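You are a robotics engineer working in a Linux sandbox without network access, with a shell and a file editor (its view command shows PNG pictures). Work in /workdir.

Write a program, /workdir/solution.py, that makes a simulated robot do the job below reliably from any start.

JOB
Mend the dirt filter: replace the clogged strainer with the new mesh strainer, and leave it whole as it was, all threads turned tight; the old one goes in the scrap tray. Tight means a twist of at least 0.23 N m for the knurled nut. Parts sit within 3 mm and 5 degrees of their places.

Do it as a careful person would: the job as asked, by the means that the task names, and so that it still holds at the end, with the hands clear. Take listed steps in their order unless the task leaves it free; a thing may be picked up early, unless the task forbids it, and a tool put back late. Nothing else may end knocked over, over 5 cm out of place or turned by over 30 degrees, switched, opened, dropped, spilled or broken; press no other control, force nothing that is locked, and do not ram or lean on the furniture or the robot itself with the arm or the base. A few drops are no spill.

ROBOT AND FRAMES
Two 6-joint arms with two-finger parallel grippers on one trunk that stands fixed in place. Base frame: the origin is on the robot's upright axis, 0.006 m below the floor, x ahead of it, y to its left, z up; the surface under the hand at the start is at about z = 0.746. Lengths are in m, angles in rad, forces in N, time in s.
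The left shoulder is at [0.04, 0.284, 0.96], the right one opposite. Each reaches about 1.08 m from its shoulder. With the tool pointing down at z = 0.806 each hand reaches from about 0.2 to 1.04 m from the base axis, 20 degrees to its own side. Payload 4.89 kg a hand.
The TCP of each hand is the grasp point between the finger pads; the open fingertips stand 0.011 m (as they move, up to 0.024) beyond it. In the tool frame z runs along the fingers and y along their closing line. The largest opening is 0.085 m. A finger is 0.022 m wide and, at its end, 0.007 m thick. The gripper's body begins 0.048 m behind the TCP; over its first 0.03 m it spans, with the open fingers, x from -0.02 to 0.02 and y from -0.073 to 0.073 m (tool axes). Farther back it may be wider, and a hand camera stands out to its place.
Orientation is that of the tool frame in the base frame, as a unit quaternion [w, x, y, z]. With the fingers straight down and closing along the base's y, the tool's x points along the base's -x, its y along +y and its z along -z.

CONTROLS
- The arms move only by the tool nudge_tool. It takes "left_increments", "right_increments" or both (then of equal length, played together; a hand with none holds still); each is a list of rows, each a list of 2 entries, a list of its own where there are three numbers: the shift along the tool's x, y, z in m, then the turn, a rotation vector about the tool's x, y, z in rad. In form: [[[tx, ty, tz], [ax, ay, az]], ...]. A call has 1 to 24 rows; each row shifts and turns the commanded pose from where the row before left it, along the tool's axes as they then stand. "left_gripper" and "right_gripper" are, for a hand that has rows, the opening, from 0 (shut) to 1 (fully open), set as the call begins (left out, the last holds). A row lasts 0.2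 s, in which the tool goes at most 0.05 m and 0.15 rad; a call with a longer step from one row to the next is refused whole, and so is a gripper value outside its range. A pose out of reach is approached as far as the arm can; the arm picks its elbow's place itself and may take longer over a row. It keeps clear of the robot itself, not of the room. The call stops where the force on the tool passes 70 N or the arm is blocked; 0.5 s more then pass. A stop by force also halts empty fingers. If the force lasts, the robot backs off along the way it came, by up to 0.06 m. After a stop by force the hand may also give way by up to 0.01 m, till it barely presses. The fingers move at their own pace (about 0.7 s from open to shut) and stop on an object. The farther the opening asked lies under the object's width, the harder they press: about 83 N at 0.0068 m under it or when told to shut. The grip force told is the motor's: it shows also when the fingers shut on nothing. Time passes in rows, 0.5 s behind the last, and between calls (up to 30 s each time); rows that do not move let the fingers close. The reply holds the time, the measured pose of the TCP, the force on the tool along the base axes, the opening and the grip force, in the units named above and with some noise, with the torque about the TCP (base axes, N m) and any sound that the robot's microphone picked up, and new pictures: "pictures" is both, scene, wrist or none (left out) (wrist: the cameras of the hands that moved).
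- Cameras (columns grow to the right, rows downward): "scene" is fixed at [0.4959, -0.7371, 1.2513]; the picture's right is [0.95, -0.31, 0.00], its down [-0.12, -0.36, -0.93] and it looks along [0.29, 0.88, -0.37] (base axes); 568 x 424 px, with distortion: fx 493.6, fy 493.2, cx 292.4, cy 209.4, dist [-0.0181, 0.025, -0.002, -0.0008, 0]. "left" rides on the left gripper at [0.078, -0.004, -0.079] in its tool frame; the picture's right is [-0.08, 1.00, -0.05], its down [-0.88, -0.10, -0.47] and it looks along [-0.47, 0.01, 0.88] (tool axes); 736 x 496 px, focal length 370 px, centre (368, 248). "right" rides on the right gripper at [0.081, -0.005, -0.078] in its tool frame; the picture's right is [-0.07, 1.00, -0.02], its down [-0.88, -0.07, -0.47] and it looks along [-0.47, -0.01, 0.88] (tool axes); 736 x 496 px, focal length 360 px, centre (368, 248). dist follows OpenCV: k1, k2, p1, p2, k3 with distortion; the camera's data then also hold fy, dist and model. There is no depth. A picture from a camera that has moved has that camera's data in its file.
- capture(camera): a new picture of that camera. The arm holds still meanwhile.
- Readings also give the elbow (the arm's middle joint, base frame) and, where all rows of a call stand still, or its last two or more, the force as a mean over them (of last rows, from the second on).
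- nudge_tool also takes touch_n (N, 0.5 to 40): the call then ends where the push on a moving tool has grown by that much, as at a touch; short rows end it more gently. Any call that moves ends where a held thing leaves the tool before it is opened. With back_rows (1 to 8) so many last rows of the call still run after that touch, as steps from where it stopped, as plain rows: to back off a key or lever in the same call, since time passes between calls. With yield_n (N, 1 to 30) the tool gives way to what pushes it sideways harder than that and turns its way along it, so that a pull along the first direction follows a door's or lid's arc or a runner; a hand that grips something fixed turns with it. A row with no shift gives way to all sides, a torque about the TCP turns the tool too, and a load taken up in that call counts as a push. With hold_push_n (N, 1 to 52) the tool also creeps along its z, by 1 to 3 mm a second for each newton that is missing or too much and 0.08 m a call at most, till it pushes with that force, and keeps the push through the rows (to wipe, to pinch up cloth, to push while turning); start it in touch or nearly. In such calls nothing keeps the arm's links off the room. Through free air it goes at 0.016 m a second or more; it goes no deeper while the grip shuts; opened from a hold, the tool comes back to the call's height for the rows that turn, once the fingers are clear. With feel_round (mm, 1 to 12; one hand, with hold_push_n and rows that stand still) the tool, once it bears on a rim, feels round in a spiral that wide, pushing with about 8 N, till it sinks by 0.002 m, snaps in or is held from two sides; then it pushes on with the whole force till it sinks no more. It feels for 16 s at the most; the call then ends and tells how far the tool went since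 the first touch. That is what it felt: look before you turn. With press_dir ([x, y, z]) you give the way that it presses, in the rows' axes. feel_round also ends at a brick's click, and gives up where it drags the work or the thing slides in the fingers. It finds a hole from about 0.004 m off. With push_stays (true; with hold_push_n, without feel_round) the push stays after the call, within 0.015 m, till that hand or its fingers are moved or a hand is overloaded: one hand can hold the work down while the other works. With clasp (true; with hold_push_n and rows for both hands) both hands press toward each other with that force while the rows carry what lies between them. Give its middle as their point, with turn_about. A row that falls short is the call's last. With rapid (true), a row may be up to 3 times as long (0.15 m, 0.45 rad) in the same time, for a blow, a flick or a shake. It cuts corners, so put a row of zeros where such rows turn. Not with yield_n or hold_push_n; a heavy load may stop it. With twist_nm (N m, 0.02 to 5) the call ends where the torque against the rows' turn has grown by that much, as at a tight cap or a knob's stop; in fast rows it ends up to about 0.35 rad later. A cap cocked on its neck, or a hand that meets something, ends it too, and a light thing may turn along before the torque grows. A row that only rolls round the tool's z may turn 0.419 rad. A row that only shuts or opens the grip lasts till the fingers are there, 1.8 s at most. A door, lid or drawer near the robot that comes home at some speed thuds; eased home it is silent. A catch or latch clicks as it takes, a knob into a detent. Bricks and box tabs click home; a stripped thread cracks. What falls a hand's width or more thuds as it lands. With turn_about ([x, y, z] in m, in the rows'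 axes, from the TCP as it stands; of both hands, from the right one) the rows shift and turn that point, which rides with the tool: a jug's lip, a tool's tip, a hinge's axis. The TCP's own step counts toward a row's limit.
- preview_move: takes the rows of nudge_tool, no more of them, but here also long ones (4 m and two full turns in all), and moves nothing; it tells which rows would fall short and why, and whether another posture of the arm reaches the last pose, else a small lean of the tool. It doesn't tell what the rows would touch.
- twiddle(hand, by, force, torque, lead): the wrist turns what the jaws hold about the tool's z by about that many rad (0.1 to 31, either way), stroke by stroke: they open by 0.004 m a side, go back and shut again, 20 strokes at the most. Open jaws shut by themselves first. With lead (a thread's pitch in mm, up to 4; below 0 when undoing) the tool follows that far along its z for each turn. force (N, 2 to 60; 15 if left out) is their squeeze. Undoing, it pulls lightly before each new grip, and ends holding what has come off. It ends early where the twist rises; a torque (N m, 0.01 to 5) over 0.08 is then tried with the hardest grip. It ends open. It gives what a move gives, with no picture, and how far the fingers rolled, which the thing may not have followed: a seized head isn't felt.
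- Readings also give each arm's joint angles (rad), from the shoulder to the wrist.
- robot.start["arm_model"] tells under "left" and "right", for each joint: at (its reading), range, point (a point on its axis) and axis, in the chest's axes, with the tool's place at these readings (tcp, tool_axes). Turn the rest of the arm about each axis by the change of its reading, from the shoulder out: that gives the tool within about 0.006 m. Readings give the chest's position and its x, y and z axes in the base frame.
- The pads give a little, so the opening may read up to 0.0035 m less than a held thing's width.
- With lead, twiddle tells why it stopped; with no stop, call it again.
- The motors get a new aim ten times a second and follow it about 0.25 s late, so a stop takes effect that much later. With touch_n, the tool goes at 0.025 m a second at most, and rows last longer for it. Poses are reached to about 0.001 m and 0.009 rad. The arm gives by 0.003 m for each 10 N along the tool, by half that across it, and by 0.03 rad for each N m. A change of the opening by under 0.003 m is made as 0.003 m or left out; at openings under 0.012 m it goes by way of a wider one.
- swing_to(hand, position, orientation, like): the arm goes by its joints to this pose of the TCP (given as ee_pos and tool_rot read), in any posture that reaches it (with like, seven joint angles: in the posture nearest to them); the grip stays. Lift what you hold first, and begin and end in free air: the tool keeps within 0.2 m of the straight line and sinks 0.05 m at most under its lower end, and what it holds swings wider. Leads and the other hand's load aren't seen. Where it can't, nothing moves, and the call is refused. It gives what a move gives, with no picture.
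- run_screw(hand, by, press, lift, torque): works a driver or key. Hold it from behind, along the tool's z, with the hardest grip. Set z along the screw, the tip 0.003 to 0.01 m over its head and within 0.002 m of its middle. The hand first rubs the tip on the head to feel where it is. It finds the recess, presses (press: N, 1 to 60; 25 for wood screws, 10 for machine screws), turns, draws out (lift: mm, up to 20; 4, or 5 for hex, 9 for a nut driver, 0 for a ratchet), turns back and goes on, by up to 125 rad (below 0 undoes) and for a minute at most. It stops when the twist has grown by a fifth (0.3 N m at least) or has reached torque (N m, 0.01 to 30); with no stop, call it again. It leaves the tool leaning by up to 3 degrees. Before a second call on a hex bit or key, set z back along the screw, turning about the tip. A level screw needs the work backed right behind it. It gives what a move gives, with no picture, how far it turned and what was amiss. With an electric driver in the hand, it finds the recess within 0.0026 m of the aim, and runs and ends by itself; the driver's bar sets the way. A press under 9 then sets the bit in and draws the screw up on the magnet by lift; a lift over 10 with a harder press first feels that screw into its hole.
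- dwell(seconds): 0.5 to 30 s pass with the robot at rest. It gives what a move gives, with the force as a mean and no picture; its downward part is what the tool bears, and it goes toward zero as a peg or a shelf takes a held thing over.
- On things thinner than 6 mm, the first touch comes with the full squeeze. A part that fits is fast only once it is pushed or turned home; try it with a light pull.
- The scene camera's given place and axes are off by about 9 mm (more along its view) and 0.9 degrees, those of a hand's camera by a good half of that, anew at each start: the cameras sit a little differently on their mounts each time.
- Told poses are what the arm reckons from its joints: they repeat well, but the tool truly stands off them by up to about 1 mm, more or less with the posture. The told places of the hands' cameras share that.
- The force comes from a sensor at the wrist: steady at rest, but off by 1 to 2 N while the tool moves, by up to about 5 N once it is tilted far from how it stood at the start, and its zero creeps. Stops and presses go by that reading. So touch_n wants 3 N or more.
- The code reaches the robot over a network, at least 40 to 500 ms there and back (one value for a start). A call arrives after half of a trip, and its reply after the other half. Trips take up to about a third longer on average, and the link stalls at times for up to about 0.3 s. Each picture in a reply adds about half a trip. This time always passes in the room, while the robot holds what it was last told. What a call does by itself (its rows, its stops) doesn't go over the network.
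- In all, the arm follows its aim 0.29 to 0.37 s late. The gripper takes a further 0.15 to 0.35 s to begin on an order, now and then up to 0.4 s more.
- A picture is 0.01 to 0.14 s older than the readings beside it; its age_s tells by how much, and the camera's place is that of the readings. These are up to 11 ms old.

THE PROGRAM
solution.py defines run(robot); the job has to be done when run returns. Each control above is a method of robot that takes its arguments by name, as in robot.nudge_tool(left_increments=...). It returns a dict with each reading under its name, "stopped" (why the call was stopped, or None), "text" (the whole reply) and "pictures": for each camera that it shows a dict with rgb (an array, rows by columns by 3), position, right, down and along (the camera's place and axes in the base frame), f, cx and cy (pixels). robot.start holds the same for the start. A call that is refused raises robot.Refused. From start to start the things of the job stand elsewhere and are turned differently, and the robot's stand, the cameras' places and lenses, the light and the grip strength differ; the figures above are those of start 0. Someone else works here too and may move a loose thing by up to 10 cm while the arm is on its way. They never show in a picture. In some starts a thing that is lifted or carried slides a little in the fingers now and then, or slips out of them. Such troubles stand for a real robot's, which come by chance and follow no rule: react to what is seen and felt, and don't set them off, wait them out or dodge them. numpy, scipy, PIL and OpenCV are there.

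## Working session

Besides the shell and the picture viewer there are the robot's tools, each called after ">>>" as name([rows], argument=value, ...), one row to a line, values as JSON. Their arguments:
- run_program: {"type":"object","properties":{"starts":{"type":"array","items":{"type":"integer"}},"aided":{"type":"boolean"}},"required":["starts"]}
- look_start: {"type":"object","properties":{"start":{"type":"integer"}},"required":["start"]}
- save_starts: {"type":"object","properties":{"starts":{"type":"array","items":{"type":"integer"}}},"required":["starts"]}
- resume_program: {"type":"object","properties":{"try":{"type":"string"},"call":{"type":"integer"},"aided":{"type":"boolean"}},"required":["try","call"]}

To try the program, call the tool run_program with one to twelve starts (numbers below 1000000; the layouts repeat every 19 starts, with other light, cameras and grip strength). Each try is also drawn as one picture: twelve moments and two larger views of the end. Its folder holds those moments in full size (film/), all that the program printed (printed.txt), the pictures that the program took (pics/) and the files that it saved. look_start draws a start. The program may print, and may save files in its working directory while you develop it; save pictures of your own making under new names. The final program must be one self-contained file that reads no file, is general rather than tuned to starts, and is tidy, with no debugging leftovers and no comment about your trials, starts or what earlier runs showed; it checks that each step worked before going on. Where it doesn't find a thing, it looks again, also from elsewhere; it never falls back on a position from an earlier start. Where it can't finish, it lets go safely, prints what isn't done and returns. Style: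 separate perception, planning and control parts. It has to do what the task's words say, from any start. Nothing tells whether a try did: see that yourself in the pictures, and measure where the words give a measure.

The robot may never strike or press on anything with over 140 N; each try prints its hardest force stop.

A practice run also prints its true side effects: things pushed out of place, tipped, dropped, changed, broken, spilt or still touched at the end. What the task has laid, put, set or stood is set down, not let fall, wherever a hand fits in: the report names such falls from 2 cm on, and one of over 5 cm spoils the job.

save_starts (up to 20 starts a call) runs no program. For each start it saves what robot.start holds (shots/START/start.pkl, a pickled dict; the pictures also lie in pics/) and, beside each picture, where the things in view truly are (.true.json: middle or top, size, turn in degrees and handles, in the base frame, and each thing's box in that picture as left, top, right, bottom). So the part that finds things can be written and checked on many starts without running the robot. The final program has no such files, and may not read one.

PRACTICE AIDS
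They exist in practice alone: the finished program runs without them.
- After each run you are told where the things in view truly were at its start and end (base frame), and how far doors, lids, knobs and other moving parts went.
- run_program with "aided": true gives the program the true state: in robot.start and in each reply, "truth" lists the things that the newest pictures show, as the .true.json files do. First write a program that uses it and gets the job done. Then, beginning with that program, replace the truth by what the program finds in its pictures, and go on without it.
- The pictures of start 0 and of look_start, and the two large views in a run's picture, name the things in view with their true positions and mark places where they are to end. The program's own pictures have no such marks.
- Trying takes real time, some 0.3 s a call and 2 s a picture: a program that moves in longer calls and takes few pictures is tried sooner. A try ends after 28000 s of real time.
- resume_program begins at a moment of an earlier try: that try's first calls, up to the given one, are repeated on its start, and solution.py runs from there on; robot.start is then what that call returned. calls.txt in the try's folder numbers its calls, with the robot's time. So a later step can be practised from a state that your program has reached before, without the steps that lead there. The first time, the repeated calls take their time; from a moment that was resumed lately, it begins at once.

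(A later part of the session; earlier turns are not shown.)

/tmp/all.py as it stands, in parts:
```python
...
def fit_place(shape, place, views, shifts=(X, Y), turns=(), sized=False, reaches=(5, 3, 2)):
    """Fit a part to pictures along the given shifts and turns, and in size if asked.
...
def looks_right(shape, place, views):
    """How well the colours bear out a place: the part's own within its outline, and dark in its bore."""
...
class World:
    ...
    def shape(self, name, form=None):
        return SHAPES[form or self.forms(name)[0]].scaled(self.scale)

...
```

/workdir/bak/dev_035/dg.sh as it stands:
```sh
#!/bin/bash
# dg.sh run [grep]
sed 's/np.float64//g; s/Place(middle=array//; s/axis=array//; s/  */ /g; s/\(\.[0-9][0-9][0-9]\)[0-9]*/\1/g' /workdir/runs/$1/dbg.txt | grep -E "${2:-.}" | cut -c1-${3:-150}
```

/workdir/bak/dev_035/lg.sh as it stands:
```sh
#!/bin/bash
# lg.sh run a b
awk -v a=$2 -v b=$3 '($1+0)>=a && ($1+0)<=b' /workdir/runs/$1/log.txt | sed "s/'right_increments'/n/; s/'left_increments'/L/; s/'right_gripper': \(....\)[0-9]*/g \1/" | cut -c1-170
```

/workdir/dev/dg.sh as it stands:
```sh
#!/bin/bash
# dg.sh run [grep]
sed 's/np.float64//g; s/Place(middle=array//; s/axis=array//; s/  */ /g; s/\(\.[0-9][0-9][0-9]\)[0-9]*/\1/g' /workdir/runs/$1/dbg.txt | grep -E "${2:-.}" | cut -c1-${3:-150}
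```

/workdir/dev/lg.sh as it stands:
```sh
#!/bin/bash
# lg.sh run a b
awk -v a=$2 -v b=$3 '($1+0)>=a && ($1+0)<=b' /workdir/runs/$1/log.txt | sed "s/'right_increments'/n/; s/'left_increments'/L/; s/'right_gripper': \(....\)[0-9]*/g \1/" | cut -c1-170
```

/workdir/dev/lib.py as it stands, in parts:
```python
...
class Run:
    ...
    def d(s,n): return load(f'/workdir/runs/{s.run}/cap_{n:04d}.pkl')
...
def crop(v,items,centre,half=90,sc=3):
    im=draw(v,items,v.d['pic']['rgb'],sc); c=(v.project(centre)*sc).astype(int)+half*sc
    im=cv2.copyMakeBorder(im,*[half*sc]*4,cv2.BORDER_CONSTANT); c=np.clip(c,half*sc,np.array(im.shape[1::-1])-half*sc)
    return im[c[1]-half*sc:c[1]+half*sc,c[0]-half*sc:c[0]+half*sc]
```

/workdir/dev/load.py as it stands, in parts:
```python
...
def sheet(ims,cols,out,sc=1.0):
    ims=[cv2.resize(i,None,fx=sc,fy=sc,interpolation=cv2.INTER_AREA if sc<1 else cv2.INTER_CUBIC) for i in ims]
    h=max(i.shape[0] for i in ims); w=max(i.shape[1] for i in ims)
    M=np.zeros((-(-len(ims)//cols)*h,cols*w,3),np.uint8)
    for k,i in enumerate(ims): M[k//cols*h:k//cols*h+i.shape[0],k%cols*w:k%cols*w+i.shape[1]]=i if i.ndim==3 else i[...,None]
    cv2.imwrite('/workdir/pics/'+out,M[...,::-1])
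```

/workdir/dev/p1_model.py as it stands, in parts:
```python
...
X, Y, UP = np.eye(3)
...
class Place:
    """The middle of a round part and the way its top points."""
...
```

>>> run_program(starts=[57,58,59,60,61,62,63,64,65,66], aided=true)

```text
start 57: the program ran to its end; ended at 1294 s after 716 calls; force stops 0; side effects: none; picture: runs/038_start57/film.png
truly, at the start (base frame, m): mesh strainer middle [0.69, -0.218, 0.778], turned 155.0 degrees; filter bowl middle [0.774, 0.0, 0.837], turned -81.0 degrees; magnet ring middle [0.774, 0.0, 0.89], turned -81.0 degrees; knurled nut middle [0.774, 0.0, 0.906], turned -81.0 degrees; scrap tray top [0.757, 0.212, 0.75], turned -71.0 degrees; scrap tray middle [0.757, 0.212, 0.761], turned -71.0 degrees
truly, at the end (base frame, m): mesh strainer middle [0.774, 0.0, 0.825], turned 154.0 degrees; filter bowl middle [0.773, -0.001, 0.837], turned -80.0 degrees; magnet ring middle [0.773, -0.001, 0.89], turned -81.0 degrees; knurled nut middle [0.774, 0.0, 0.906], turned 102.0 degrees; clogged strainer middle [0.759, 0.214, 0.782], turned -81.0 degrees; scrap tray top [0.757, 0.212, 0.75], turned -71.0 degrees
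Trouble: the part slipped out of the fingers.
Trouble: the part slipped out of the fingers.
Trouble: the part slipped out of the fingers.
Trouble: the part slipped out of the fingers.
The nut is on its seat and bore 0.64 N m.
The filter is mended.

start 58: the program ran to its end; ended at 2475 s after 1224 calls; force stops 0; side effects: none; picture: runs/038_start58/film.png
truly, at the start (base frame, m): mesh strainer middle [0.626, -0.214, 0.77], turned -94.0 degrees; filter bowl middle [0.794, -0.01, 0.826], turned -96.0 degrees; magnet ring middle [0.794, -0.01, 0.875], turned -96.0 degrees; knurled nut middle [0.794, -0.01, 0.891], turned -96.0 degrees; scrap tray top [0.833, 0.205, 0.743], turned -82.0 degrees
truly, at the end (base frame, m): mesh strainer middle [0.794, -0.01, 0.814], turned -94.0 degrees; swirl insert middle [0.524, -0.247, 0.751], turned -44.0 degrees; filter bowl middle [0.579, -0.046, 0.782], turned 162.0 degrees; magnet ring middle [0.664, -0.117, 0.747], turned -144.0 degrees; knurled nut middle [0.663, 0.009, 0.748], turned -54.0 degrees; clogged strainer middle [0.835, 0.203, 0.774], turned -90.0 degrees; scrap tray top [0.833, 0.205, 0.743], turned -82.0 degrees
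Trouble: the part slipped out of the fingers.
Trouble: the part slipped out of the fingers.
Trouble: the part slipped out of the fingers.
Trouble: the fingers missed the insert.
Trouble: the fingers missed the insert.
Trouble: the fingers missed the insert.
Trouble: the fingers missed the insert.
Trouble: the fingers missed the insert.
Trouble: the fingers missed the insert.
Trouble: the fingers missed the insert.
Trouble: the fingers missed the insert.
Stopped: it went wrong too often. Not done: fit the insert; fit the bowl; fit the ring; screw the nut on tight.

start 59: the program ran to its end; ended at 1428 s after 662 calls; force stops 0; side effects: none; picture: runs/038_start59/film.png
truly, at the start (base frame, m): mesh strainer middle [0.515, -0.237, 0.782], turned -13.0 degrees; filter bowl middle [0.633, -0.093, 0.841], turned -95.0 degrees; magnet ring middle [0.633, -0.093, 0.893], turned -95.0 degrees; knurled nut middle [0.633, -0.093, 0.909], turned -95.0 degrees; scrap tray top [0.628, 0.135, 0.754], turned -92.0 degrees
truly, at the end (base frame, m): mesh strainer middle [0.633, -0.093, 0.828], turned -9.0 degrees; filter bowl middle [0.633, -0.094, 0.841], turned -94.0 degrees; magnet ring middle [0.632, -0.094, 0.893], turned -95.0 degrees; knurled nut middle [0.633, -0.093, 0.909], turned -80.0 degrees; clogged strainer middle [0.632, 0.132, 0.773], turned 179.0 degrees; scrap tray top [0.628, 0.136, 0.754], turned -92.0 degrees
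Trouble: the part slipped out of the fingers.
Trouble: the part slipped out of the fingers.
Trouble: the part slipped out of the fingers.
Trouble: the part slipped out of the fingers.
The nut is on its seat and bore 0.60 N m.
The filter is mended.

start 60: the program ran to its end; ended at 1668 s after 776 calls; force stops 0; side effects: none; picture: runs/038_start60/film.png
truly, at the start (base frame, m): mesh strainer middle [0.503, -0.126, 0.764], turned -178.0 degrees; filter bowl middle [0.661, -0.082, 0.817], turned -94.0 degrees; magnet ring middle [0.661, -0.082, 0.864], turned -94.0 degrees; knurled nut middle [0.661, -0.082, 0.88], turned -98.0 degrees; scrap tray top [0.675, 0.119, 0.739], turned -93.0 degrees; scrap tray middle [0.675, 0.119, 0.751], turned -93.0 degrees; leaflet middle [0.953, -0.21, 0.865], turned -95.0 degrees
truly, at the end (base frame, m): mesh strainer middle [0.662, -0.082, 0.806], turned -177.0 degrees; filter bowl middle [0.662, -0.082, 0.817], turned -80.0 degrees; magnet ring middle [0.661, -0.082, 0.864], turned 121.0 degrees; knurled nut middle [0.661, -0.082, 0.879], turned -119.0 degrees; clogged strainer middle [0.676, 0.12, 0.768], turned -94.0 degrees; scrap tray top [0.675, 0.119, 0.739], turned -93.0 degrees
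Trouble: the part slipped out of the fingers.
Trouble: the part slipped out of the fingers.
Trouble: the part slipped out of the fingers.
Trouble: the part slipped out of the fingers.
The nut is on its seat and bore 0.61 N m.
The filter is mended.

start 61: the program ran to its end; ended at 1084 s after 511 calls; force stops 0; side effects: none; picture: runs/038_start61/film.png
truly, at the start (base frame, m): mesh strainer middle [0.852, -0.033, 0.765], turned 121.0 degrees; filter bowl middle [0.68, -0.053, 0.82], turned -98.0 degrees; magnet ring middle [0.68, -0.053, 0.869], turned -98.0 degrees; knurled nut middle [0.68, -0.053, 0.884], turned 82.0 degrees; scrap tray top [0.693, 0.174, 0.74], turned -103.0 degrees; scrap tray middle [0.693, 0.174, 0.751], turned -103.0 degrees
truly, at the end (base frame, m): mesh strainer middle [0.852, -0.033, 0.765], turned 121.0 degrees; swirl insert middle [0.68, -0.053, 0.844], turned -98.0 degrees; filter bowl middle [0.81, -0.175, 0.763], turned -162.0 degrees; magnet ring middle [0.796, -0.059, 0.756], turned 35.0 degrees; knurled nut middle [0.554, -0.048, 0.743], turned 113.0 degrees; clogged strainer middle [0.68, -0.053, 0.809], turned -98.0 degrees; scrap tray top [0.693, 0.174, 0.74], turned -103.0 degrees
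Trouble: the part slipped out of the fingers.
Trouble: the part slipped out of the fingers.
Trouble: the part slipped out of the fingers.
Trouble: the bowl was not as it had been seen.
Trouble: the bowl was not as it had been seen.
Trouble: the bowl was not as it had been seen.
Trouble: the bowl was not as it had been seen.
Trouble: the bowl was not as it had been seen.
Trouble: the bowl was not as it had been seen.
Stopped: it went wrong too often. Not done: take the bowl off; take the ring off; take the insert off; put the clogged strainer in the scrap tray; fit the new strainer; fit the insert; fit the bowl; fit the ring; screw the nut on tight.

start 62: the program ran to its end; ended at 1616 s after 538 calls; force stops 0; side effects: df swirl on the floor; picture: runs/038_start62/film.png
truly, at the start (base frame, m): mesh strainer middle [0.616, -0.297, 0.773], turned -167.0 degrees; filter bowl middle [0.637, -0.156, 0.831], turned -96.0 degrees; magnet ring middle [0.637, -0.156, 0.881], turned -96.0 degrees; knurled nut middle [0.637, -0.156, 0.898], turned 5.0 degrees; scrap tray top [0.638, 0.074, 0.747], turned -98.0 degrees; scrap tray middle [0.638, 0.074, 0.757], turned -98.0 degrees
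truly, at the end (base frame, m): mesh strainer middle [0.616, -0.297, 0.773], turned -167.0 degrees; filter bowl middle [0.497, -0.23, 0.786], turned -96.0 degrees; magnet ring middle [0.497, -0.23, 0.836], turned -96.0 degrees; knurled nut middle [0.517, -0.13, 0.751], turned 47.0 degrees; clogged strainer middle [0.637, -0.156, 0.818], turned -96.0 degrees; scrap tray top [0.638, 0.074, 0.747], turned -98.0 degrees
Trouble: the part slipped out of the fingers.
Trouble: the insert was not as it had been seen.
Trouble: the insert was not as it had been seen.
Trouble: the insert was not as it had been seen.
Stopped: the insert cannot be stood up where the fingers get at it. Not done: take the insert off; put the clogged strainer in the scrap tray; fit the new strainer; fit the insert; fit the bowl; fit the ring; screw the nut on tight.

start 63: the program ran to its end; ended at 1124 s after 342 calls; force stops 0; side effects: df bowl on the floor; picture: runs/038_start63/film.png
truly, at the start (base frame, m): mesh strainer middle [0.599, -0.275, 0.765], turned -84.0 degrees; filter bowl middle [0.671, -0.141, 0.818], turned -98.0 degrees; magnet ring middle [0.671, -0.141, 0.863], turned -98.0 degrees; knurled nut middle [0.671, -0.141, 0.877], turned -98.0 degrees; scrap tray top [0.717, 0.066, 0.742], turned -79.0 degrees; scrap tray middle [0.717, 0.066, 0.753], turned -79.0 degrees
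truly, at the end (base frame, m): mesh strainer middle [0.599, -0.275, 0.765], turned -84.0 degrees; swirl insert middle [0.671, -0.141, 0.84], turned -98.0 degrees; filter bowl middle [0.265, -0.091, 0.024], turned 8.0 degrees; magnet ring middle [0.52, -0.342, 0.744], turned -100.0 degrees; knurled nut middle [0.555, -0.121, 0.745], turned -95.0 degrees; clogged strainer middle [0.671, -0.141, 0.806], turned -98.0 degrees; scrap tray top [0.717, 0.066, 0.742], turned -79.0 degrees
Trouble: the part slipped out of the fingers.
Trouble: the right arm did not get to its aim.
Trouble: the right arm did not get to its aim.
Trouble: the right arm did not get to its aim.
Trouble: the right arm did not get to its aim.
Trouble: the right arm did not get to its aim.
Trouble: the right arm did not get to its aim.
Trouble: the right arm did not get to its aim.
Stopped: it went wrong too often. Not done: take the bowl off; take the ring off; take the insert off; put the clogged strainer in the scrap tray; fit the new strainer; fit the insert; fit the bowl; fit the ring; screw the nut on tight.

start 64: the program ran to its end; ended at 1860 s after 852 calls; force stops 0; side effects: none; picture: runs/038_start64/film.png
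truly, at the start (base frame, m): mesh strainer middle [0.775, -0.184, 0.776], turned -116.0 degrees; filter bowl middle [0.694, -0.087, 0.833], turned -100.0 degrees; magnet ring middle [0.694, -0.087, 0.883], turned -100.0 degrees; knurled nut middle [0.694, -0.087, 0.899], turned -100.0 degrees; scrap tray top [0.71, 0.129, 0.748], turned -83.0 degrees
truly, at the end (base frame, m): mesh strainer middle [0.694, -0.088, 0.821], turned 89.0 degrees; filter bowl middle [0.694, -0.087, 0.833], turned -172.0 degrees; magnet ring middle [0.694, -0.087, 0.883], turned -121.0 degrees; knurled nut middle [0.694, -0.087, 0.899], turned 145.0 degrees; clogged strainer middle [0.712, 0.126, 0.779], turned -99.0 degrees; scrap tray top [0.71, 0.129, 0.748], turned -83.0 degrees
Trouble: the part slipped out of the fingers.
Trouble: the part slipped out of the fingers.
Trouble: the part slipped out of the fingers.
Trouble: the part slipped out of the fingers.
The nut is on its seat and bore 0.60 N m.
The filter is mended.

start 65: the program ran to its end; ended at 2133 s after 1034 calls; force stops 0; side effects: none; picture: runs/038_start65/film.png
truly, at the start (base frame, m): mesh strainer middle [0.739, -0.006, 0.777], turned -53.0 degrees; filter bowl middle [0.62, 0.044, 0.829], turned -85.0 degrees; magnet ring middle [0.62, 0.044, 0.875], turned -85.0 degrees; knurled nut middle [0.62, 0.044, 0.89], turned -80.0 degrees; scrap tray top [0.58, 0.264, 0.753], turned -88.0 degrees; leaflet middle [0.916, -0.056, 0.881], turned -79.0 degrees; scrap tray middle [0.58, 0.264, 0.763], turned -88.0 degrees
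truly, at the end (base frame, m): 
Trouble: the part slipped out of the fingers.
Trouble: the part slipped out of the fingers.
Trouble: the part slipped out of the fingers.
Trouble: the part slipped out of the fingers.
Trouble: the fingers missed the insert.
Trouble: the fingers missed the insert.
Trouble: the fingers missed the insert.
Trouble: the fingers missed the insert.
Trouble: the fingers missed the insert.
Trouble: the fingers missed the insert.
Trouble: the fingers missed the insert.
Trouble: the fingers missed the insert.
Stopped: it went wrong too often. Not done: fit the insert; fit the bowl; fit the ring; screw the nut on tight.

start 66: the program ran to its end; ended at 1514 s after 700 calls; force stops 0; side effects: none; picture: runs/038_start66/film.png
truly, at the start (base frame, m): mesh strainer middle [0.447, -0.184, 0.763], turned 33.0 degrees; filter bowl middle [0.576, -0.18, 0.821], turned -94.0 degrees; magnet ring middle [0.576, -0.18, 0.872], turned -94.0 degrees; knurled nut middle [0.576, -0.18, 0.888], turned 49.0 degrees; scrap tray top [0.575, 0.066, 0.735], turned -92.0 degrees; scrap tray middle [0.575, 0.066, 0.746], turned -92.0 degrees
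truly, at the end (base frame, m): mesh strainer middle [0.576, -0.179, 0.809], turned 33.0 degrees; swirl insert middle [0.577, -0.18, 0.846], turned -98.0 degrees; filter bowl middle [0.229, -0.257, 0.76], turned 77.0 degrees; magnet ring middle [0.481, -0.023, 0.739], turned -94.0 degrees; knurled nut middle [0.696, -0.245, 0.74], turned 175.0 degrees; clogged strainer middle [0.575, 0.067, 0.767], turned -95.0 degrees; scrap tray top [0.575, 0.066, 0.735], turned -92.0 degrees
Trouble: the part slipped out of the fingers.
Trouble: the part slipped out of the fingers.
Trouble: the part slipped out of the fingers.
Trouble: the part slipped out of the fingers.
Stopped: the bowl is not to be found. Not done: fit the bowl; fit the ring; screw the nut on tight.
```

```bash
cd /workdir/dev; for s in 57 58 59 60 61 62 63 64 65 66; do echo == $s; ./dg.sh 038_start$s 'DROP|JUMP|END|left the tool' 140 | grep -v 'nut since ..\? \[' | head -14; done
```

```text
== 57
[164 348s] DROP bowl [0.000 0.000 0.182]
[315 595s] DROP new strainer [-0.063 -0.168 0.104]
[367 681s] DROP new strainer [-0.057 -0.146 0.109]
[390 721s] JUMP mesh strainer since 387 [0.704, -0.181, 0.778] -> [0.649, -0.193, 0.778] 0
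[568 999s] DROP nut [-0.123 -0.014 0.086]
[716 1294s] END cpu 75.91 rss MB 346
== 58
[180 376s] DROP bowl [ 0.000 -0.000 0.237]
[186 388s] JUMP knurled nut since 178 [0.675, 0.009, 0.748] -> [0.663, 0.009, 0.748] 0
[239 490s] DROP bowl [-0.094 -0.056 0.130]
[383 742s] DROP insert [-0.006 -0.09 0.092]
[912 1862s] JUMP swirl insert since 909 [0.623, -0.228, 0.751] -> [0.623, -0.228, 0.755] 155
[920 1870s] JUMP swirl insert since 912 [0.623, -0.228, 0.755] -> [0.626, -0.231, 0.751] 180
[1009 2050s] JUMP swirl insert since 1002 [0.585, -0.243, 0.754] -> [0.587, -0.245, 0.751] 177
[1221 2469s] JUMP swirl insert since 1214 [0.524, -0.247, 0.754] -> [0.524, -0.244, 0.758] 137
[1224 2475s] END cpu 479.2 rss MB 337
== 59
[158 350s] DROP bowl [-0.000 0.000 0.168]
[190 417s] DROP bowl [ 0.133 -0.050 0.092]
[280 646s] DROP old strainer [-0.000 0.087 0.162]
[429 929s] DROP insert [ 0. -0. 0.211]
[662 1428s] END cpu 163.1 rss MB 333
== 60
[159 372s] DROP bowl [-0.000 0.000 0.149]
[230 509s] DROP insert [-0.000 -0.102 0.088]
[427 892s] DROP bowl [ 0.036 -0.011 0.231]
[598 1236s] DROP nut [-0.101 0.030 0.112]
[765 1644s] JUMP knurled nut since 572 [0.546, -0.047, 0.743] -> [0.661, -0.082, 0.879] 0
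[776 1668s] END cpu 82.09 rss MB 335
== 61
[131 281s] DROP nut [-0.084 0.008 0.159]
[227 462s] DROP bowl [ 0.119 -0.069 0.087]
[299 619s] JUMP filter bowl since 294 [0.788, -0.164, 0.763] -> [0.786, -0.172, 0.763] 90
[301 625s] !! call [0.788, -0.158, 0.825] stopped in row 12 (right hand): the held thing left the tool; the commanded pose is now th None []
[511 1084s] END cpu 128.2 rss MB 334
== 62
[210 440s] DROP insert [-0.053 0.043 0.179]
[538 1616s] END cpu 569.6 rss MB 337
== 63
[185 448s] DROP bowl [-0.058 0.066 0.147]
[342 1124s] END cpu 494.2 rss MB 334
== 64
[123 299s] DROP nut [-0.071 0.015 0.163]
[253 572s] DROP insert [-0.000 -0.000 0.2 ]
[370 803s] DROP new strainer [ 0.057 -0.07 0.14 ]
[559 1182s] DROP bowl [-0.014 0.009 0.246]
[852 1859s] END cpu 91.51 rss MB 333
== 65
[134 301s] DROP nut [-0.114 -0.024 0.097]
[208 461s] !! call [0.620, 0.044, 0.917] stopped in row 6 (right hand): the held thing left the tool; the commanded pose is now the None []
[240 524s] DROP bowl [-0.001 -0.160 0.082]
[302 692s] DROP insert [-0.063 0.032 0.124]
[1034 2132s] END cpu 342.9 rss MB 335
== 66
[217 420s] DROP old strainer [-0.000 0.000 0.24 ]
[339 626s] DROP insert [0.137 0.069 0.072]
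[439 793s] DROP bowl [-0.024 0.020 0.248]
[553 1010s] DROP bowl [-0.034 0.012 0.247]
[700 1514s] END cpu 319.3 rss MB 335
```

```bash
cd /workdir/dev && cat > dr.sh <<'E'
#!/bin/bash
# dr.sh run a b [regex]
./dg.sh $1 "${4:-.}" 170 | awk -v a=$2 -v b=$3 '{n=substr($1,2)+0} n>=a && n<=b'
E
chmod +x dr.sh; ./dr.sh 038_start58 383 470; echo ...; ./dr.sh 038_start58 500 640 'insert|TROU'; echo; ./dr.sh 038_start65 302 370
```

```text
[383 742s] DROP insert [-0.006 -0.09 0.092]
[383 742s] TROUBLE the part slipped out of the fingers
[394 763s] on rod insert 0 0 ERR [ 0.1 -0.9 -60.7] tilt 0/0
[403 774s] search insert ([ 0.869, -0.119 , 0.749]), ([-0.016, 0.007, -0.999])) 0.751 ERR [ 75.2 -109. -162.2] tilt 179/0
[403 774s] CPU 18.99 rss MB 337
[413 815s] closer insert ([ 0.869, -0.117, 0.75 ]), ([-0.012, 0.009, -0.999])) 0.763 ERR [ 75.5 -107.6 -162. ] tilt 179/0
[413 815s] CPU 20.57 rss MB 337
[417 840s] approach insert 0.783 ERR [ 75.5 -107.7 -160.5] tilt 180/0
[420 845s] approach insert 0.866 ERR [ 75.5 -107.8 -160.5] tilt 180/0
[423 849s] approach insert 0.886 ERR [ 75.3 -108.4 -160.5] tilt 180/0
[431 858s] hold insert [ 2.2 0.2 19.5] 0.88 seen [-0.856 0.114 1.238] -1.11e-16 0.042 35.9 ERR [-0.3 -1.2 0.5] tilt 180/180
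[436 868s] in hand insert [-0.107 -0. 0.106] 9.002e-15 0.879 ERR [-0.1 -1.6 0.7] tilt 90/90 TRUESLIDE [0.9 0.4 0.5]
[439 872s] set down insert [0.302 0.520 0.132] ([ 0.819, -0.170, 0.761]), ([-0.341, 0.94 , 0.000]))
[454 904s] closer insert ([ 0.798, -0.145, 0.749]), ([-0.013, 0.015, -0.999])) 0.778 ERR [ 0.7 -1.3 -1.3] tilt 179/180
[454 904s] CPU 22.08 rss MB 337
[458 930s] approach insert 0.804 ERR [ 0.2 -1.5 0.5] tilt 180/180
[461 935s] approach insert 0.911 ERR [ 0.4 -1.5 0.5] tilt 180/180
[464 939s] approach insert 0.932 ERR [ 0.2 -1.7 0.5] tilt 180/180
[470 946s] hold insert [ 1.7 0.3 18.5] 0.9 seen [-0.942 -0.012 1.321] 1.11e-16 0.042 34.6 ERR [ 0.6 -1. 0.5] tilt 180/180
...
[598 1184s] approach insert 0.738 ERR [ 0.1 -0.9 0.5] tilt 0/180
[601 1188s] approach insert 0.758 ERR [-0.1 -0.8 0.5] tilt 0/180
[604 1193s] approach insert 0.662 ERR [-0.5 -1.2 0.5] tilt 0/180
[609 1198s] missed insert 0.042 90.9
[609 1198s] TROUBLE the fingers missed the insert
[620 1219s] on rod insert 0 0 ERR [ 24.1 135.1 100.3] tilt 0/180
[629 1230s] search insert ([ 0.769, -0.148 , 0.749]), ([-0.009, -0.017, -0.999])) 0.758 ERR [-0.3 -2. -1.3] tilt 179/180
[639 1271s] closer insert ([ 0.770, -0.147, 0.749]), ([-0.014, -0.003, 0.999])) 0.775 ERR [ 0.6 -1.1 -1.2] tilt 1/180

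[302 692s] DROP insert [-0.063 0.032 0.124]
[302 692s] TROUBLE the part slipped out of the fingers
[312 713s] on rod insert 0 0 ERR [105.5 -89.8 88.2] tilt 0/122
[321 725s] search insert ([0.515, 0.132, 0.763]), ([ 0.517, -0.669, -0.532])) 0.863 ERR [ 0.5 -1.7 -0.5] tilt 122/122
[321 725s] CPU 9.899 rss MB 335
[331 758s] closer insert ([0.515, 0.133, 0.764]), ([ 0.516, -0.67 , -0.532])) 0.923 ERR [ 0.4 -0.8 0.2] tilt 122/122
[335 768s] approach insert 0.934 ERR [ 0.7 -1.1 0.2] tilt 122/122
[338 773s] approach insert 0.905 ERR [ 0.7 -1.2 0.2] tilt 122/122
[341 778s] approach insert 0.945 ERR [ 0.5 -0.9 0.2] tilt 122/122
[348 786s] hold insert [-3.1 0.2 18.4] 0.95 seen [-0.713 -0.053 0.904] 0 0.038 32.9 ERR [ 0.3 -0.1 0.2] tilt 122/122
[352 792s] SLID insert [-2.4 0. 4.3] 10.36 0.780 ERR [ 3.1 -4.1 -1.8] tilt 100/90 TRUESLIDE [ 0.7 0.2 -0.1]
[359 805s] in hand insert [ 0.038 -0. 0.256] 1.034e-14 0.861 ERR [ 4.9 2. -1. ] tilt 98/88 TRUESLIDE [0.3 0.6 0.4]
[362 810s] set down insert [ 0.362 -0.306 -1.307 ] ([ 0.505, -0.075, 0.768]), ([ 0.865, 0.480, -0.142]))
```

```bash
cd /workdir/dev && ./dr.sh 038_start61 227 400; echo; ./dr.sh 038_start62 210 330; echo; ./dr.sh 038_start63 185 300; echo; ./dr.sh 038_start66 553 700
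```

```text
[227 462s] DROP bowl [ 0.119 -0.069 0.087]
[227 462s] TROUBLE the part slipped out of the fingers
[238 485s] on rod bowl with ring 0 0 ERR [-108.4 111.1 64.8] tilt 0/90
[247 496s] search bowl ([ 0.788, -0.163, 0.762]), ([-0.549, 0.835, 0.008])) 0.785 ERR [ 0.6 0.7 -0.6] tilt 89/90
[247 496s] CPU 9.253 rss MB 334
[257 527s] closer bowl ([ 0.788, -0.163, 0.763]), ([-0.558, 0.829, 0.005])) 0.888 ERR [0.7 0.3 0.1] tilt 90/90
[257 527s] CPU 10.79 rss MB 334
[265 556s] on rod ring 0 0 ERR [-116.4 6.1 113.3] tilt 0/90
[274 566s] search ring ([ 0.796, -0.058, 0.756 ]), ([ 0.581 , -0.813, -0.004])) 0.960 ERR [ 0.8 0.3 -0. ] tilt 90/90
[285 593s] closer ring ([ 0.796, -0.059, 0.756]), ([-0.575, 0.817, -0.000])) 0.960 ERR [ 0.2 -0.3 0.6] tilt 90/90
[288 602s] approach bowl 0.910 ERR [ 1.2 -0.3 0.1] tilt 90/90
[291 608s] approach bowl 0.953 ERR [ 1.1 -0.2 0.1] tilt 90/90
[294 613s] approach bowl 0.608 ERR [ 1. -0.4 0.1] tilt 90/90
[299 619s] JUMP filter bowl since 294 [0.788, -0.164, 0.763] -> [0.786, -0.172, 0.763] 90
[299 619s] hold bowl [-22.1 7.1 18.1] 0.39 seen [-2.5 -0.3 0.3] 1.11e-16 0.055 39.8 ERR [-3.8 5.3 0.1] tilt 90/90
[301 625s] !! call [0.788, -0.158, 0.825] stopped in row 12 (right hand): the held thing left the tool; the commanded pose is now th None []
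[301 625s] TROUBLE the part slipped out of the fingers
[311 644s] on rod bowl 0 0 ERR [-130.4 122.1 57.8] tilt 0/90
[320 654s] search bowl ([ 0.810, -0.174, 0.762]), ([-0.315 , 0.949 , 0.012])) 0.860 ERR [ 0.9 0.4 -0.4] tilt 89/90
[330 682s] closer bowl ([ 0.810, -0.175, 0.763]), ([-0.304, 0.952, 0.010])) 0.945 ERR [ 0.4 -0.4 0.3] tilt 89/90
[334 695s] approach bowl 0.933 ERR [ 0.6 -0.6 0.3] tilt 89/90
[337 699s] approach bowl 0.879 ERR [ 0.5 -0.8 0.3] tilt 89/90
[340 704s] approach bowl 0 ERR [ 0.5 -0.8 0.3] tilt 89/90
[350 720s] search bowl ([ 0.811 , -0.174, 0.762]), ([-0.307, 0.951, 0.010])) 0.893 ERR [ 1. 0.3 -0.3] tilt 89/90
[360 747s] closer bowl ([ 0.810, -0.175, 0.763]), ([-0.287, 0.957, 0.007])) 0.801 ERR [ 0.1 -0.6 0.4] tilt 90/90
[360 747s] TROUBLE the bowl was not as it had been seen
[363 759s] approach bowl 0.835 ERR [ 0. -0.8 0.4] tilt 90/90
[366 763s] approach bowl 0.838 ERR [-0.2 -0.7 0.4] tilt 90/90
[369 768s] approach bowl 0 ERR [-0.2 -0.7 0.4] tilt 90/90
[379 784s] search bowl ([ 0.811, -0.174, 0.762]), ([-0.313, 0.949, 0.009])) 0.901 ERR [ 1.1 0.3 -0.2] tilt 89/90
[389 811s] closer bowl ([ 0.810, -0.175, 0.763]), ([-0.302, 0.953, 0.013])) 0.946 ERR [ 0.5 -0.5 0.2] tilt 89/90
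[389 811s] TROUBLE the bowl was not as it had been seen
[393 825s] approach bowl 0.929 ERR [ 0.6 -0.7 0.2] tilt 89/90
[396 829s] approach bowl 0.884 ERR [ 0.4 -0.7 0.2] tilt 89/90
[399 834s] approach bowl 0 ERR [ 0.4 -0.7 0.2] tilt 89/90

[210 440s] DROP insert [-0.053 0.043 0.179]
[210 440s] TROUBLE the part slipped out of the fingers
[219 460s] on rod insert 0 0 ERR [ 0.5 -0.4 -63.7] tilt 0/0
[228 473s] search insert ([ 0.598, -0.199, 0.745]), ([0.805, 0.007, 0.593])) 0.557 ERR [ -38.5 -43.9 -173.3] tilt 54/0
[228 473s] CPU 19.75 rss MB 337
[239 519s] closer insert ([ 0.616, -0.207 , 0.771]), ([ 0.000, 0.958, -0.285])) 0.599 ERR [ -20.5 -51. -147.5] tilt 107/0
[239 519s] CPU 17.32 rss MB 337
[248 550s] search insert ([ 0.610, -0.113, 0.742]), ([-0.935, 0.080, -0.344 ])) 0.594 ERR [ -26.6 42.1 -176.1] tilt 110/0
[248 550s] CPU 19.35 rss MB 337
[258 594s] closer insert ([ 0.632, -0.107, 0.775]), ([ 0.074, 0.997 , -0.021])) 0.666 ERR [ -4.4 48.8 -143.6] tilt 91/0
[258 594s] CPU 15.49 rss MB 337
[267 622s] search insert ([ 0.601 , -0.200, 0.741 ]), ([ 0.949, -0.103, 0.296])) 0.551 ERR [ -36. -44.4 -178. ] tilt 73/0
[267 622s] CPU 19.18 rss MB 337
[277 665s] closer insert ([ 0.629, -0.203, 0.782]), ([0.225 , 0.974, 0.014])) 0.628 ERR [ -7.5 -47.7 -136.5] tilt 89/0
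[277 665s] CPU 17.87 rss MB 337
[281 689s] approach insert 0.102 ERR [ 5. -44.3 -136.5] tilt 89/0
[290 703s] search insert ([ 0.600, -0.193, 0.744]), ([-0.958, 0.142, -0.246 ])) 0.577 ERR [ -36.1 -37.1 -174.1] tilt 104/0
[290 703s] CPU 18.67 rss MB 337
[300 745s] closer insert ([ 0.606 , -0.169, 0.742]), ([-0.877, -0.058, -0.475])) 0.601 ERR [ -31. -13.5 -176.3] tilt 118/0
[300 745s] TROUBLE the insert was not as it had been seen
[300 745s] CPU 15.27 rss MB 337
[309 773s] search insert ([ 0.600, -0.200, 0.745]), ([ 0.762, -0.151, 0.629 ])) 0.601 ERR [ -36.5 -44.2 -173.9] tilt 51/0
[309 773s] CPU 19.77 rss MB 337
[319 816s] closer insert ([ 0.629, -0.202, 0.784 ]), ([-0.096, -0.947, -0.304])) 0.643 ERR [ -7.6 -46.4 -135. ] tilt 108/0
[319 816s] CPU 17.04 rss MB 337
[323 841s] approach insert 0.251 ERR [ -6.9 -43.5 -135. ] tilt 108/0

[185 448s] DROP bowl [-0.058 0.066 0.147]
[185 448s] TROUBLE the part slipped out of the fingers
[194 469s] on rod bowl with ring 0 0 ERR [406.5 -50.4 800.9] tilt 0/90
[203 483s] search bowl ([ 0.299, -0.063, 0.777]), ([0., 0., 1.])) 0.656 ERR [ 34.8 27.9 753.6] tilt 0/90
[203 483s] CPU 39.05 rss MB 334
[213 538s] closer bowl ([ 0.233, -0.059, 0.844]), ([ 0.154, 0.953, -0.259])) 0.415 ERR [-31.5 31.5 820.5] tilt 105/90
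[213 538s] CPU 40.47 rss MB 334
[222 583s] search bowl ([ 0.307, -0.076, 0.777]), ([0., 0., 1.])) 0.497 ERR [ 42.3 14.8 753.6] tilt 0/90
[222 583s] CPU 38.56 rss MB 334
[232 638s] closer bowl ([ 0.239, -0.074, 0.842]), ([-0.204, -0.978, -0.008])) 0.421 ERR [-25.6 16.8 818.9] tilt 91/90
[232 638s] CPU 39.65 rss MB 334
[241 682s] search bowl ([0.283, 0.095, 0.881]), ([-0.084, -0.971, -0.219])) 0.302 ERR [ 18.8 186.3 857.2] tilt 103/90
[241 682s] CPU 33.68 rss MB 334
[252 739s] closer bowl ([0.221, 0.077 , 0.904]), ([0.020, 0.999, 0.008])) 0.436 ERR [-43.3 168. 880.3] tilt 90/90
[252 739s] CPU 43.01 rss MB 334
[261 784s] search bowl ([ 0.857, -0.194, 0.821]), ([ 0.423, 0.861, -0.279])) 0.084 ERR [ 592.7 -103.3 797.6] tilt 106/90
[261 784s] CPU 31.55 rss MB 334
[270 828s] search bowl ([0.308, 0.023, 0.779]), ([0.019, 0.844, 0.535])) 0.189 ERR [ 43.5 114.6 755.2] tilt 58/90
[270 828s] CPU 41.54 rss MB 334
[279 875s] search bowl ([ 0.859, -0.195, 0.831]), ([ 0.154, 0.986, -0.047])) 0.091 ERR [ 594.4 -104.7 807.5] tilt 93/90
[279 875s] CPU 24.82 rss MB 334
[288 915s] search bowl ([ 0.554, -0.796, 0.765]), ([ 0.975 , -0.004, 0.222])) 0.602 ERR [ 289.8 -705.6 741.4] tilt 77/90
[288 915s] CPU 27.66 rss MB 334
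[298 968s] closer bowl ([ 0.603, -0.826, 0.749]), ([-0.864 , -0.027, 0.502])) 0.360 ERR [ 338.6 -735.2 725.3] tilt 60/90
[298 968s] CPU 46.16 rss MB 334

[553 1010s] DROP bowl [-0.034 0.012 0.247]
[553 1010s] TROUBLE the part slipped out of the fingers
[562 1028s] on rod bowl 0 0 ERR [347.1 77.2 61.4] tilt 0/89
[571 1039s] search bowl ([0.564, 0.007, 0.764 ]), ([ 0.998, 0.039, -0.031])) 0.227 ERR [335.6 264.9 4. ] tilt 92/89
[571 1039s] CPU 17.84 rss MB 335
[582 1081s] closer bowl ([0.587, 0.060, 0.806]), ([-0.565, -0.425, -0.706])) 0.059 ERR [358.6 317.6 46.2] tilt 135/89
[582 1081s] CPU 18.82 rss MB 335
[591 1111s] search bowl ([0.562, 0.005, 0.767]), ([ 0.998, 0.046, -0.017])) 0.230 ERR [333.9 262.5 7.3] tilt 91/89
[591 1111s] CPU 17.75 rss MB 335
[602 1153s] closer bowl ([0.542, 0.047, 0.749]), ([-0.232, -0.930, -0.284])) 0.063 ERR [313.3 304.7 -10.9] tilt 107/89
[602 1153s] CPU 17.47 rss MB 335
[611 1182s] search bowl ([0.528, 0.045, 0.756]), ([-0.022, -0.999, 0.015])) 0.194 ERR [299.7 302.4 -3.9] tilt 89/89
[611 1182s] CPU 21.06 rss MB 335
[620 1214s] search bowl ([0.523, 0.011, 0.776]), ([-0.740, 0.009 , -0.671])) 0.307 ERR [294.4 268.9 16.7] tilt 132/89
[620 1214s] CPU 19.64 rss MB 335
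[630 1256s] closer bowl ([0.534, 0.029, 0.751]), ([-0.209, -0.12 , -0.970])) 0.056 ERR [305.1 286.1 -8.1] tilt 166/89
[630 1256s] CPU 19.22 rss MB 335
[639 1288s] search bowl ([0.532, 0.489, 0.759]), ([-0.994 , 0.101, -0.039 ])) 0.236 ERR [303.8 746.8 -0.4] tilt 92/89
[639 1288s] CPU 16.44 rss MB 335
[649 1326s] closer bowl ([0.560, 0.524, 0.825]), ([0.010, 0.643, 0.765])) 0.253 ERR [331.8 781.8 65.2] tilt 40/89
[649 1326s] CPU 16.83 rss MB 335
[659 1358s] search bowl ([ 0.526, -0.856, 0.766]), ([-0.057, -0.858, 0.510])) 0.663 ERR [ 297.5 -599.3 6.5] tilt 59/89
[659 1358s] CPU 13.31 rss MB 335
[669 1395s] closer bowl ([ 0.596, -0.869, 0.740]), ([ 0.997, -0.066, 0.003])) 0.339 ERR [ 367.4 -612.5 -19.3] tilt 90/89
[669 1395s] CPU 20.33 rss MB 335
[679 1431s] search bowl ([0.563, 0.070, 0.775]), ([0., 0., 1.])) 0.141 ERR [334.2 327.7 15.7] tilt 0/89
[679 1431s] CPU 10.8 rss MB 335
[688 1453s] search bowl ([0.584, 0.005, 0.765]), ([ 0.977, -0.139, 0.159])) 0.371 ERR [355.9 262.7 5.2] tilt 81/89
[688 1453s] CPU 14.19 rss MB 335
[698 1489s] closer bowl ([0.567 , 0.077, 0.782]), ([-0.406, 0.59 , -0.697])) 0.050 ERR [338. 334.7 22.7] tilt 134/89
[698 1489s] CPU 18.53 rss MB 335
[700 1514s] END cpu 319.3 rss MB 335
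```

```bash
cd /workdir/dev && cat > t9.py <<'E'
from lib import *
import sys
R=Run('038_start58'); w=R.w; sh=w.shape('insert')
ns=[n for n in R.ns if 630<n<=639]+[n for n in R.ns if 455<n<=464]
ims=[]
for n in ns:
    v=R.v(n); c=np.array(v.d['truth']['swirl insert']['centre'])
    pl,share,_=fit_place(sh,Place(c,-UP),[v]); pu,su,_=fit_place(sh,Place(c,UP),[v])
    print(n,share,su,looks_right(sh,pl,[v]),looks_right(sh,pu,[v]))
    h=int(v.focal[0]*0.034/np.linalg.norm(v.eye-c))
    ims+= [cv2.resize(crop(v,it,c,h,6),(330,330),interpolation=cv2.INTER_AREA) for it in ([],[(sh,pl)])]
R=Run('038_start65'); w=R.w; sh=w.shape('insert')
for n in [n for n in R.ns if 335<n<=341]:
    v=R.v(n); c=np.array(v.d['truth']['swirl insert']['centre']); pl=Place(c,np.array([.516,-.67,-.532]))
    h=int(v.focal[0]*0.034/np.linalg.norm(v.eye-c))
    ims+= [cv2.resize(crop(v,it,c,h,6),(330,330),interpolation=cv2.INTER_AREA) for it in ([],[(sh,pl)])]
sheet(ims,4,'a.png')
E
python3 t9.py
```

```text
632 0.644095 0.7583256 1.0 1.0
636 0.69442356 0.7636586 1.0 1.0
639 0.6901269 0.82211685 1.0 1.0
458 0.79064584 0.7668241 1.0 1.0
461 0.9162381 0.6309047 1.0 1.0
464 0.9482888 0.68264085 1.0 1.0
```

View /workdir/pics/a.png

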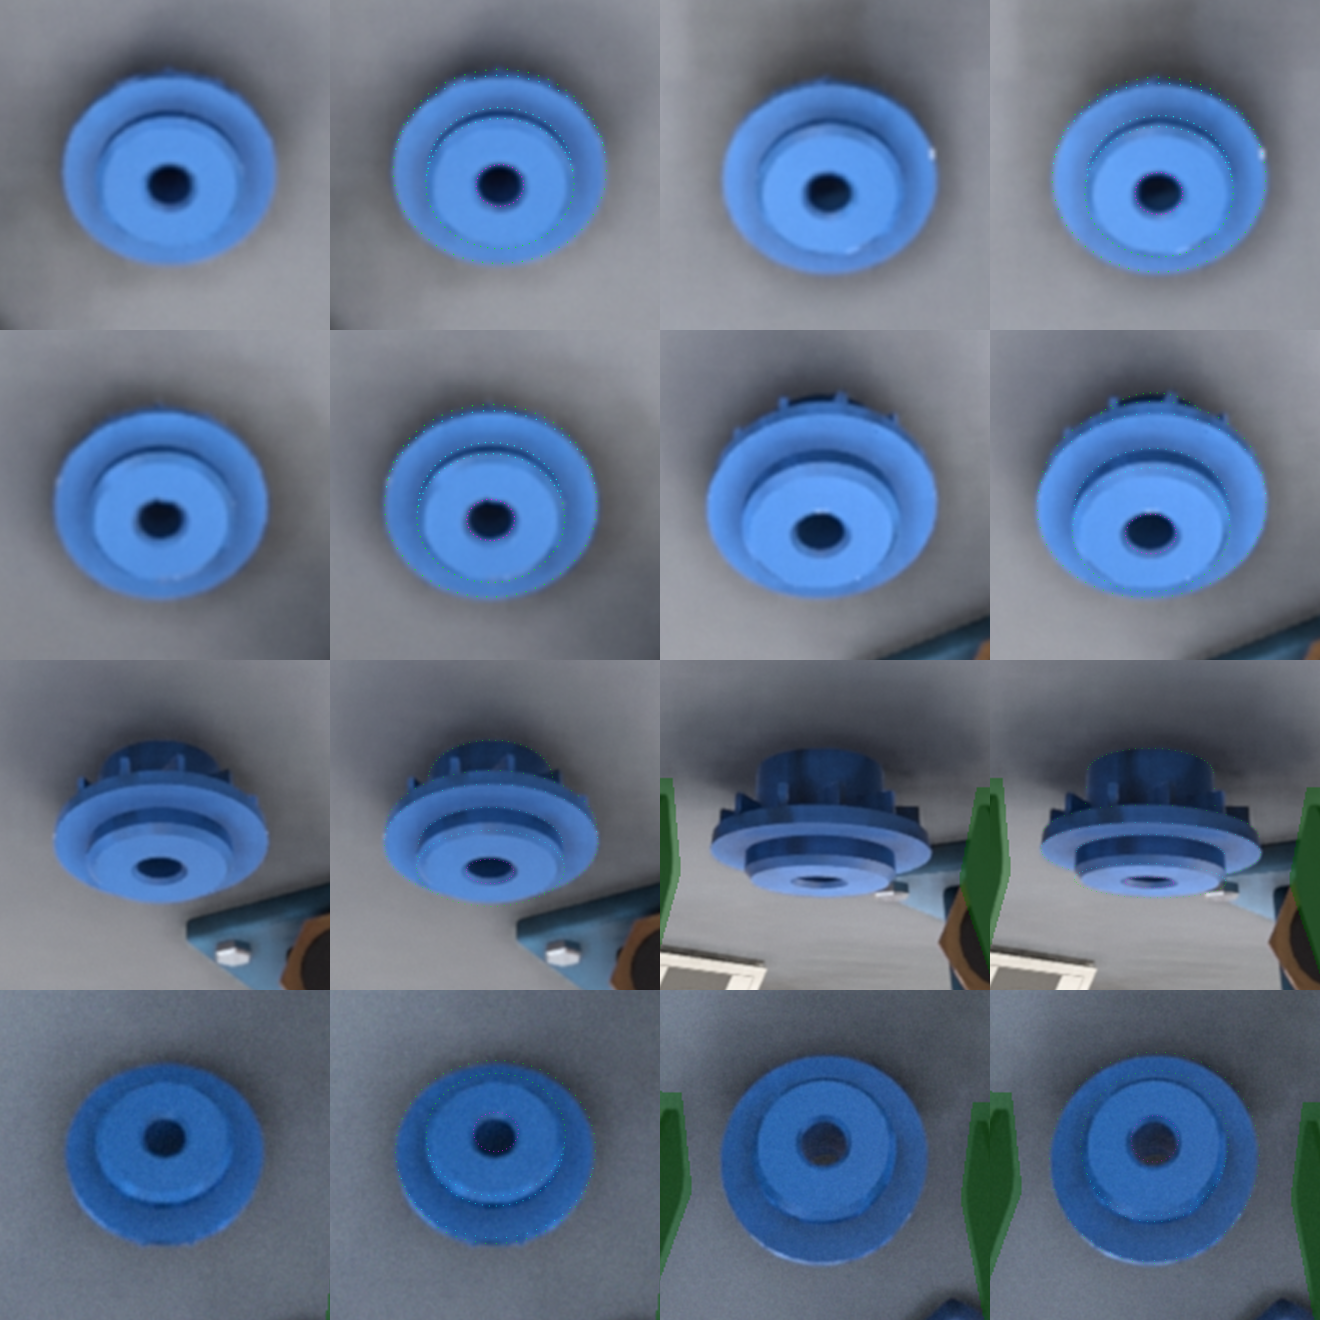

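```bash
cd /workdir/dev && cat > cv.py <<'E'
from lib import *
import sys
ims=[]
for a in sys.argv[1:]:
    r,ks=a.split(':'); R=Run(r)
    for k in ks.split(','):
        n=max(n for n in R.ns if n<=int(k)); im=R.d(n)['pic']['rgb'].copy(); cv2.putText(im,f'{r} {n}',(5,25),0,0.8,(255,255,0),2); ims.append(im)
sheet(ims,3 if len(ims)>4 else 2,'a.png',0.6 if len(ims)>4 else 0.8)
E
python3 cv.py 038_start61:288,291,294,299,337,340; ./lg.sh 038_start61 286 301
```

```text
286 t601.3 p[0.7739, -0.1399, 0.8991] f[0.5, -0.1, -0.9] tz-0.01 gap0.0739 0.1 {n: 24, g 0.86} off [-0.5  0.3 -0.2] [-1. -3. -1.] | 
287 t602.5 p[0.7739, -0.1398, 0.899] f[0.8, -0.1, -1.1] tz-0.02 gap0.0739 0.1 {n: 2} off [-0.5  0.2 -0.1] [-2. -5. -2.] | 
289 t607.1 p[0.7739, -0.1409, 0.8143] f[0.8, 0.1, -0.7] tz-0.02 gap0.0739 0.0 {'touch_n': 5, n: 17} off [-0.   0.7  0.1] [-2. -5. -2.] | 
290 t608.3 p[0.7739, -0.1409, 0.8145] f[0.7, 0.0, -0.7] tz-0.02 gap0.0739 0.1 {n: 2} off [-0.   0.7 -0.1] [-2. -5. -2.] | 
292 t611.6 p[0.7733, -0.1403, 0.769] f[0.8, 0.2, -0.5] tz-0.01 gap0.0739 0.0 {'touch_n': 5, n: 10} off [0.5 0.2 0.4] [-2. -5. -2.] | 
293 t612.8 p[0.7734, -0.1403, 0.7693] f[0.9, 0.1, -0.7] tz-0.01 gap0.0739 0.1 {n: 2} off [0.4 0.2 0.1] [-2. -5. -2.] | 
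295 t614.2 p[0.7734, -0.1403, 0.7692] f[0.8, 0.0, -0.7] tz-0.01 gap0.0739 0.2 {'touch_n': 5, n: 1} off [ 0.2 -0.   0.2] [-2. -5. -2.] | 
296 t615.2 p[0.7734, -0.1403, 0.7692] f[1.0, 0.1, -0.6] tz-0.02 gap0.0739 0.0 {n: 1} off [ 0.2 -0.   0.2] [-2. -5. -2.] | 
297 t617.5 p[0.7733, -0.1404, 0.7699] f[0.9, -0.4, -0.5] tz0.0 gap0.0557 40.0 {n: 1, g 0.59} off [ 0.3  0.1 -0.5] [ 0. -6.  7.] | 
298 t618.7 p[0.7734, -0.1404, 0.7699] f[0.9, -0.1, -0.8] tz-0.01 gap0.0557 39.8 {n: 2} off [ 0.2  0.1 -0.5] [-1. -4.  7.] | 
300 t621.5 p[0.7736, -0.1406, 0.8989] f[0.6, 0.0, -2.3] tz-0.03 gap0.0557 39.5 {n: 6} off [ 0.   0.3 -0. ] [-1. -4.  7.] | 
301 t624.8 p[0.7881, -0.1583, 0.8251] f[-1.0, 0.1, 0.5] tz-0.11 gap0.0508 0.1 {n: 17} off [0. 0. 0.] [0. 0. 0.] | stopped in row 12 (right hand): the held thing left the 
```

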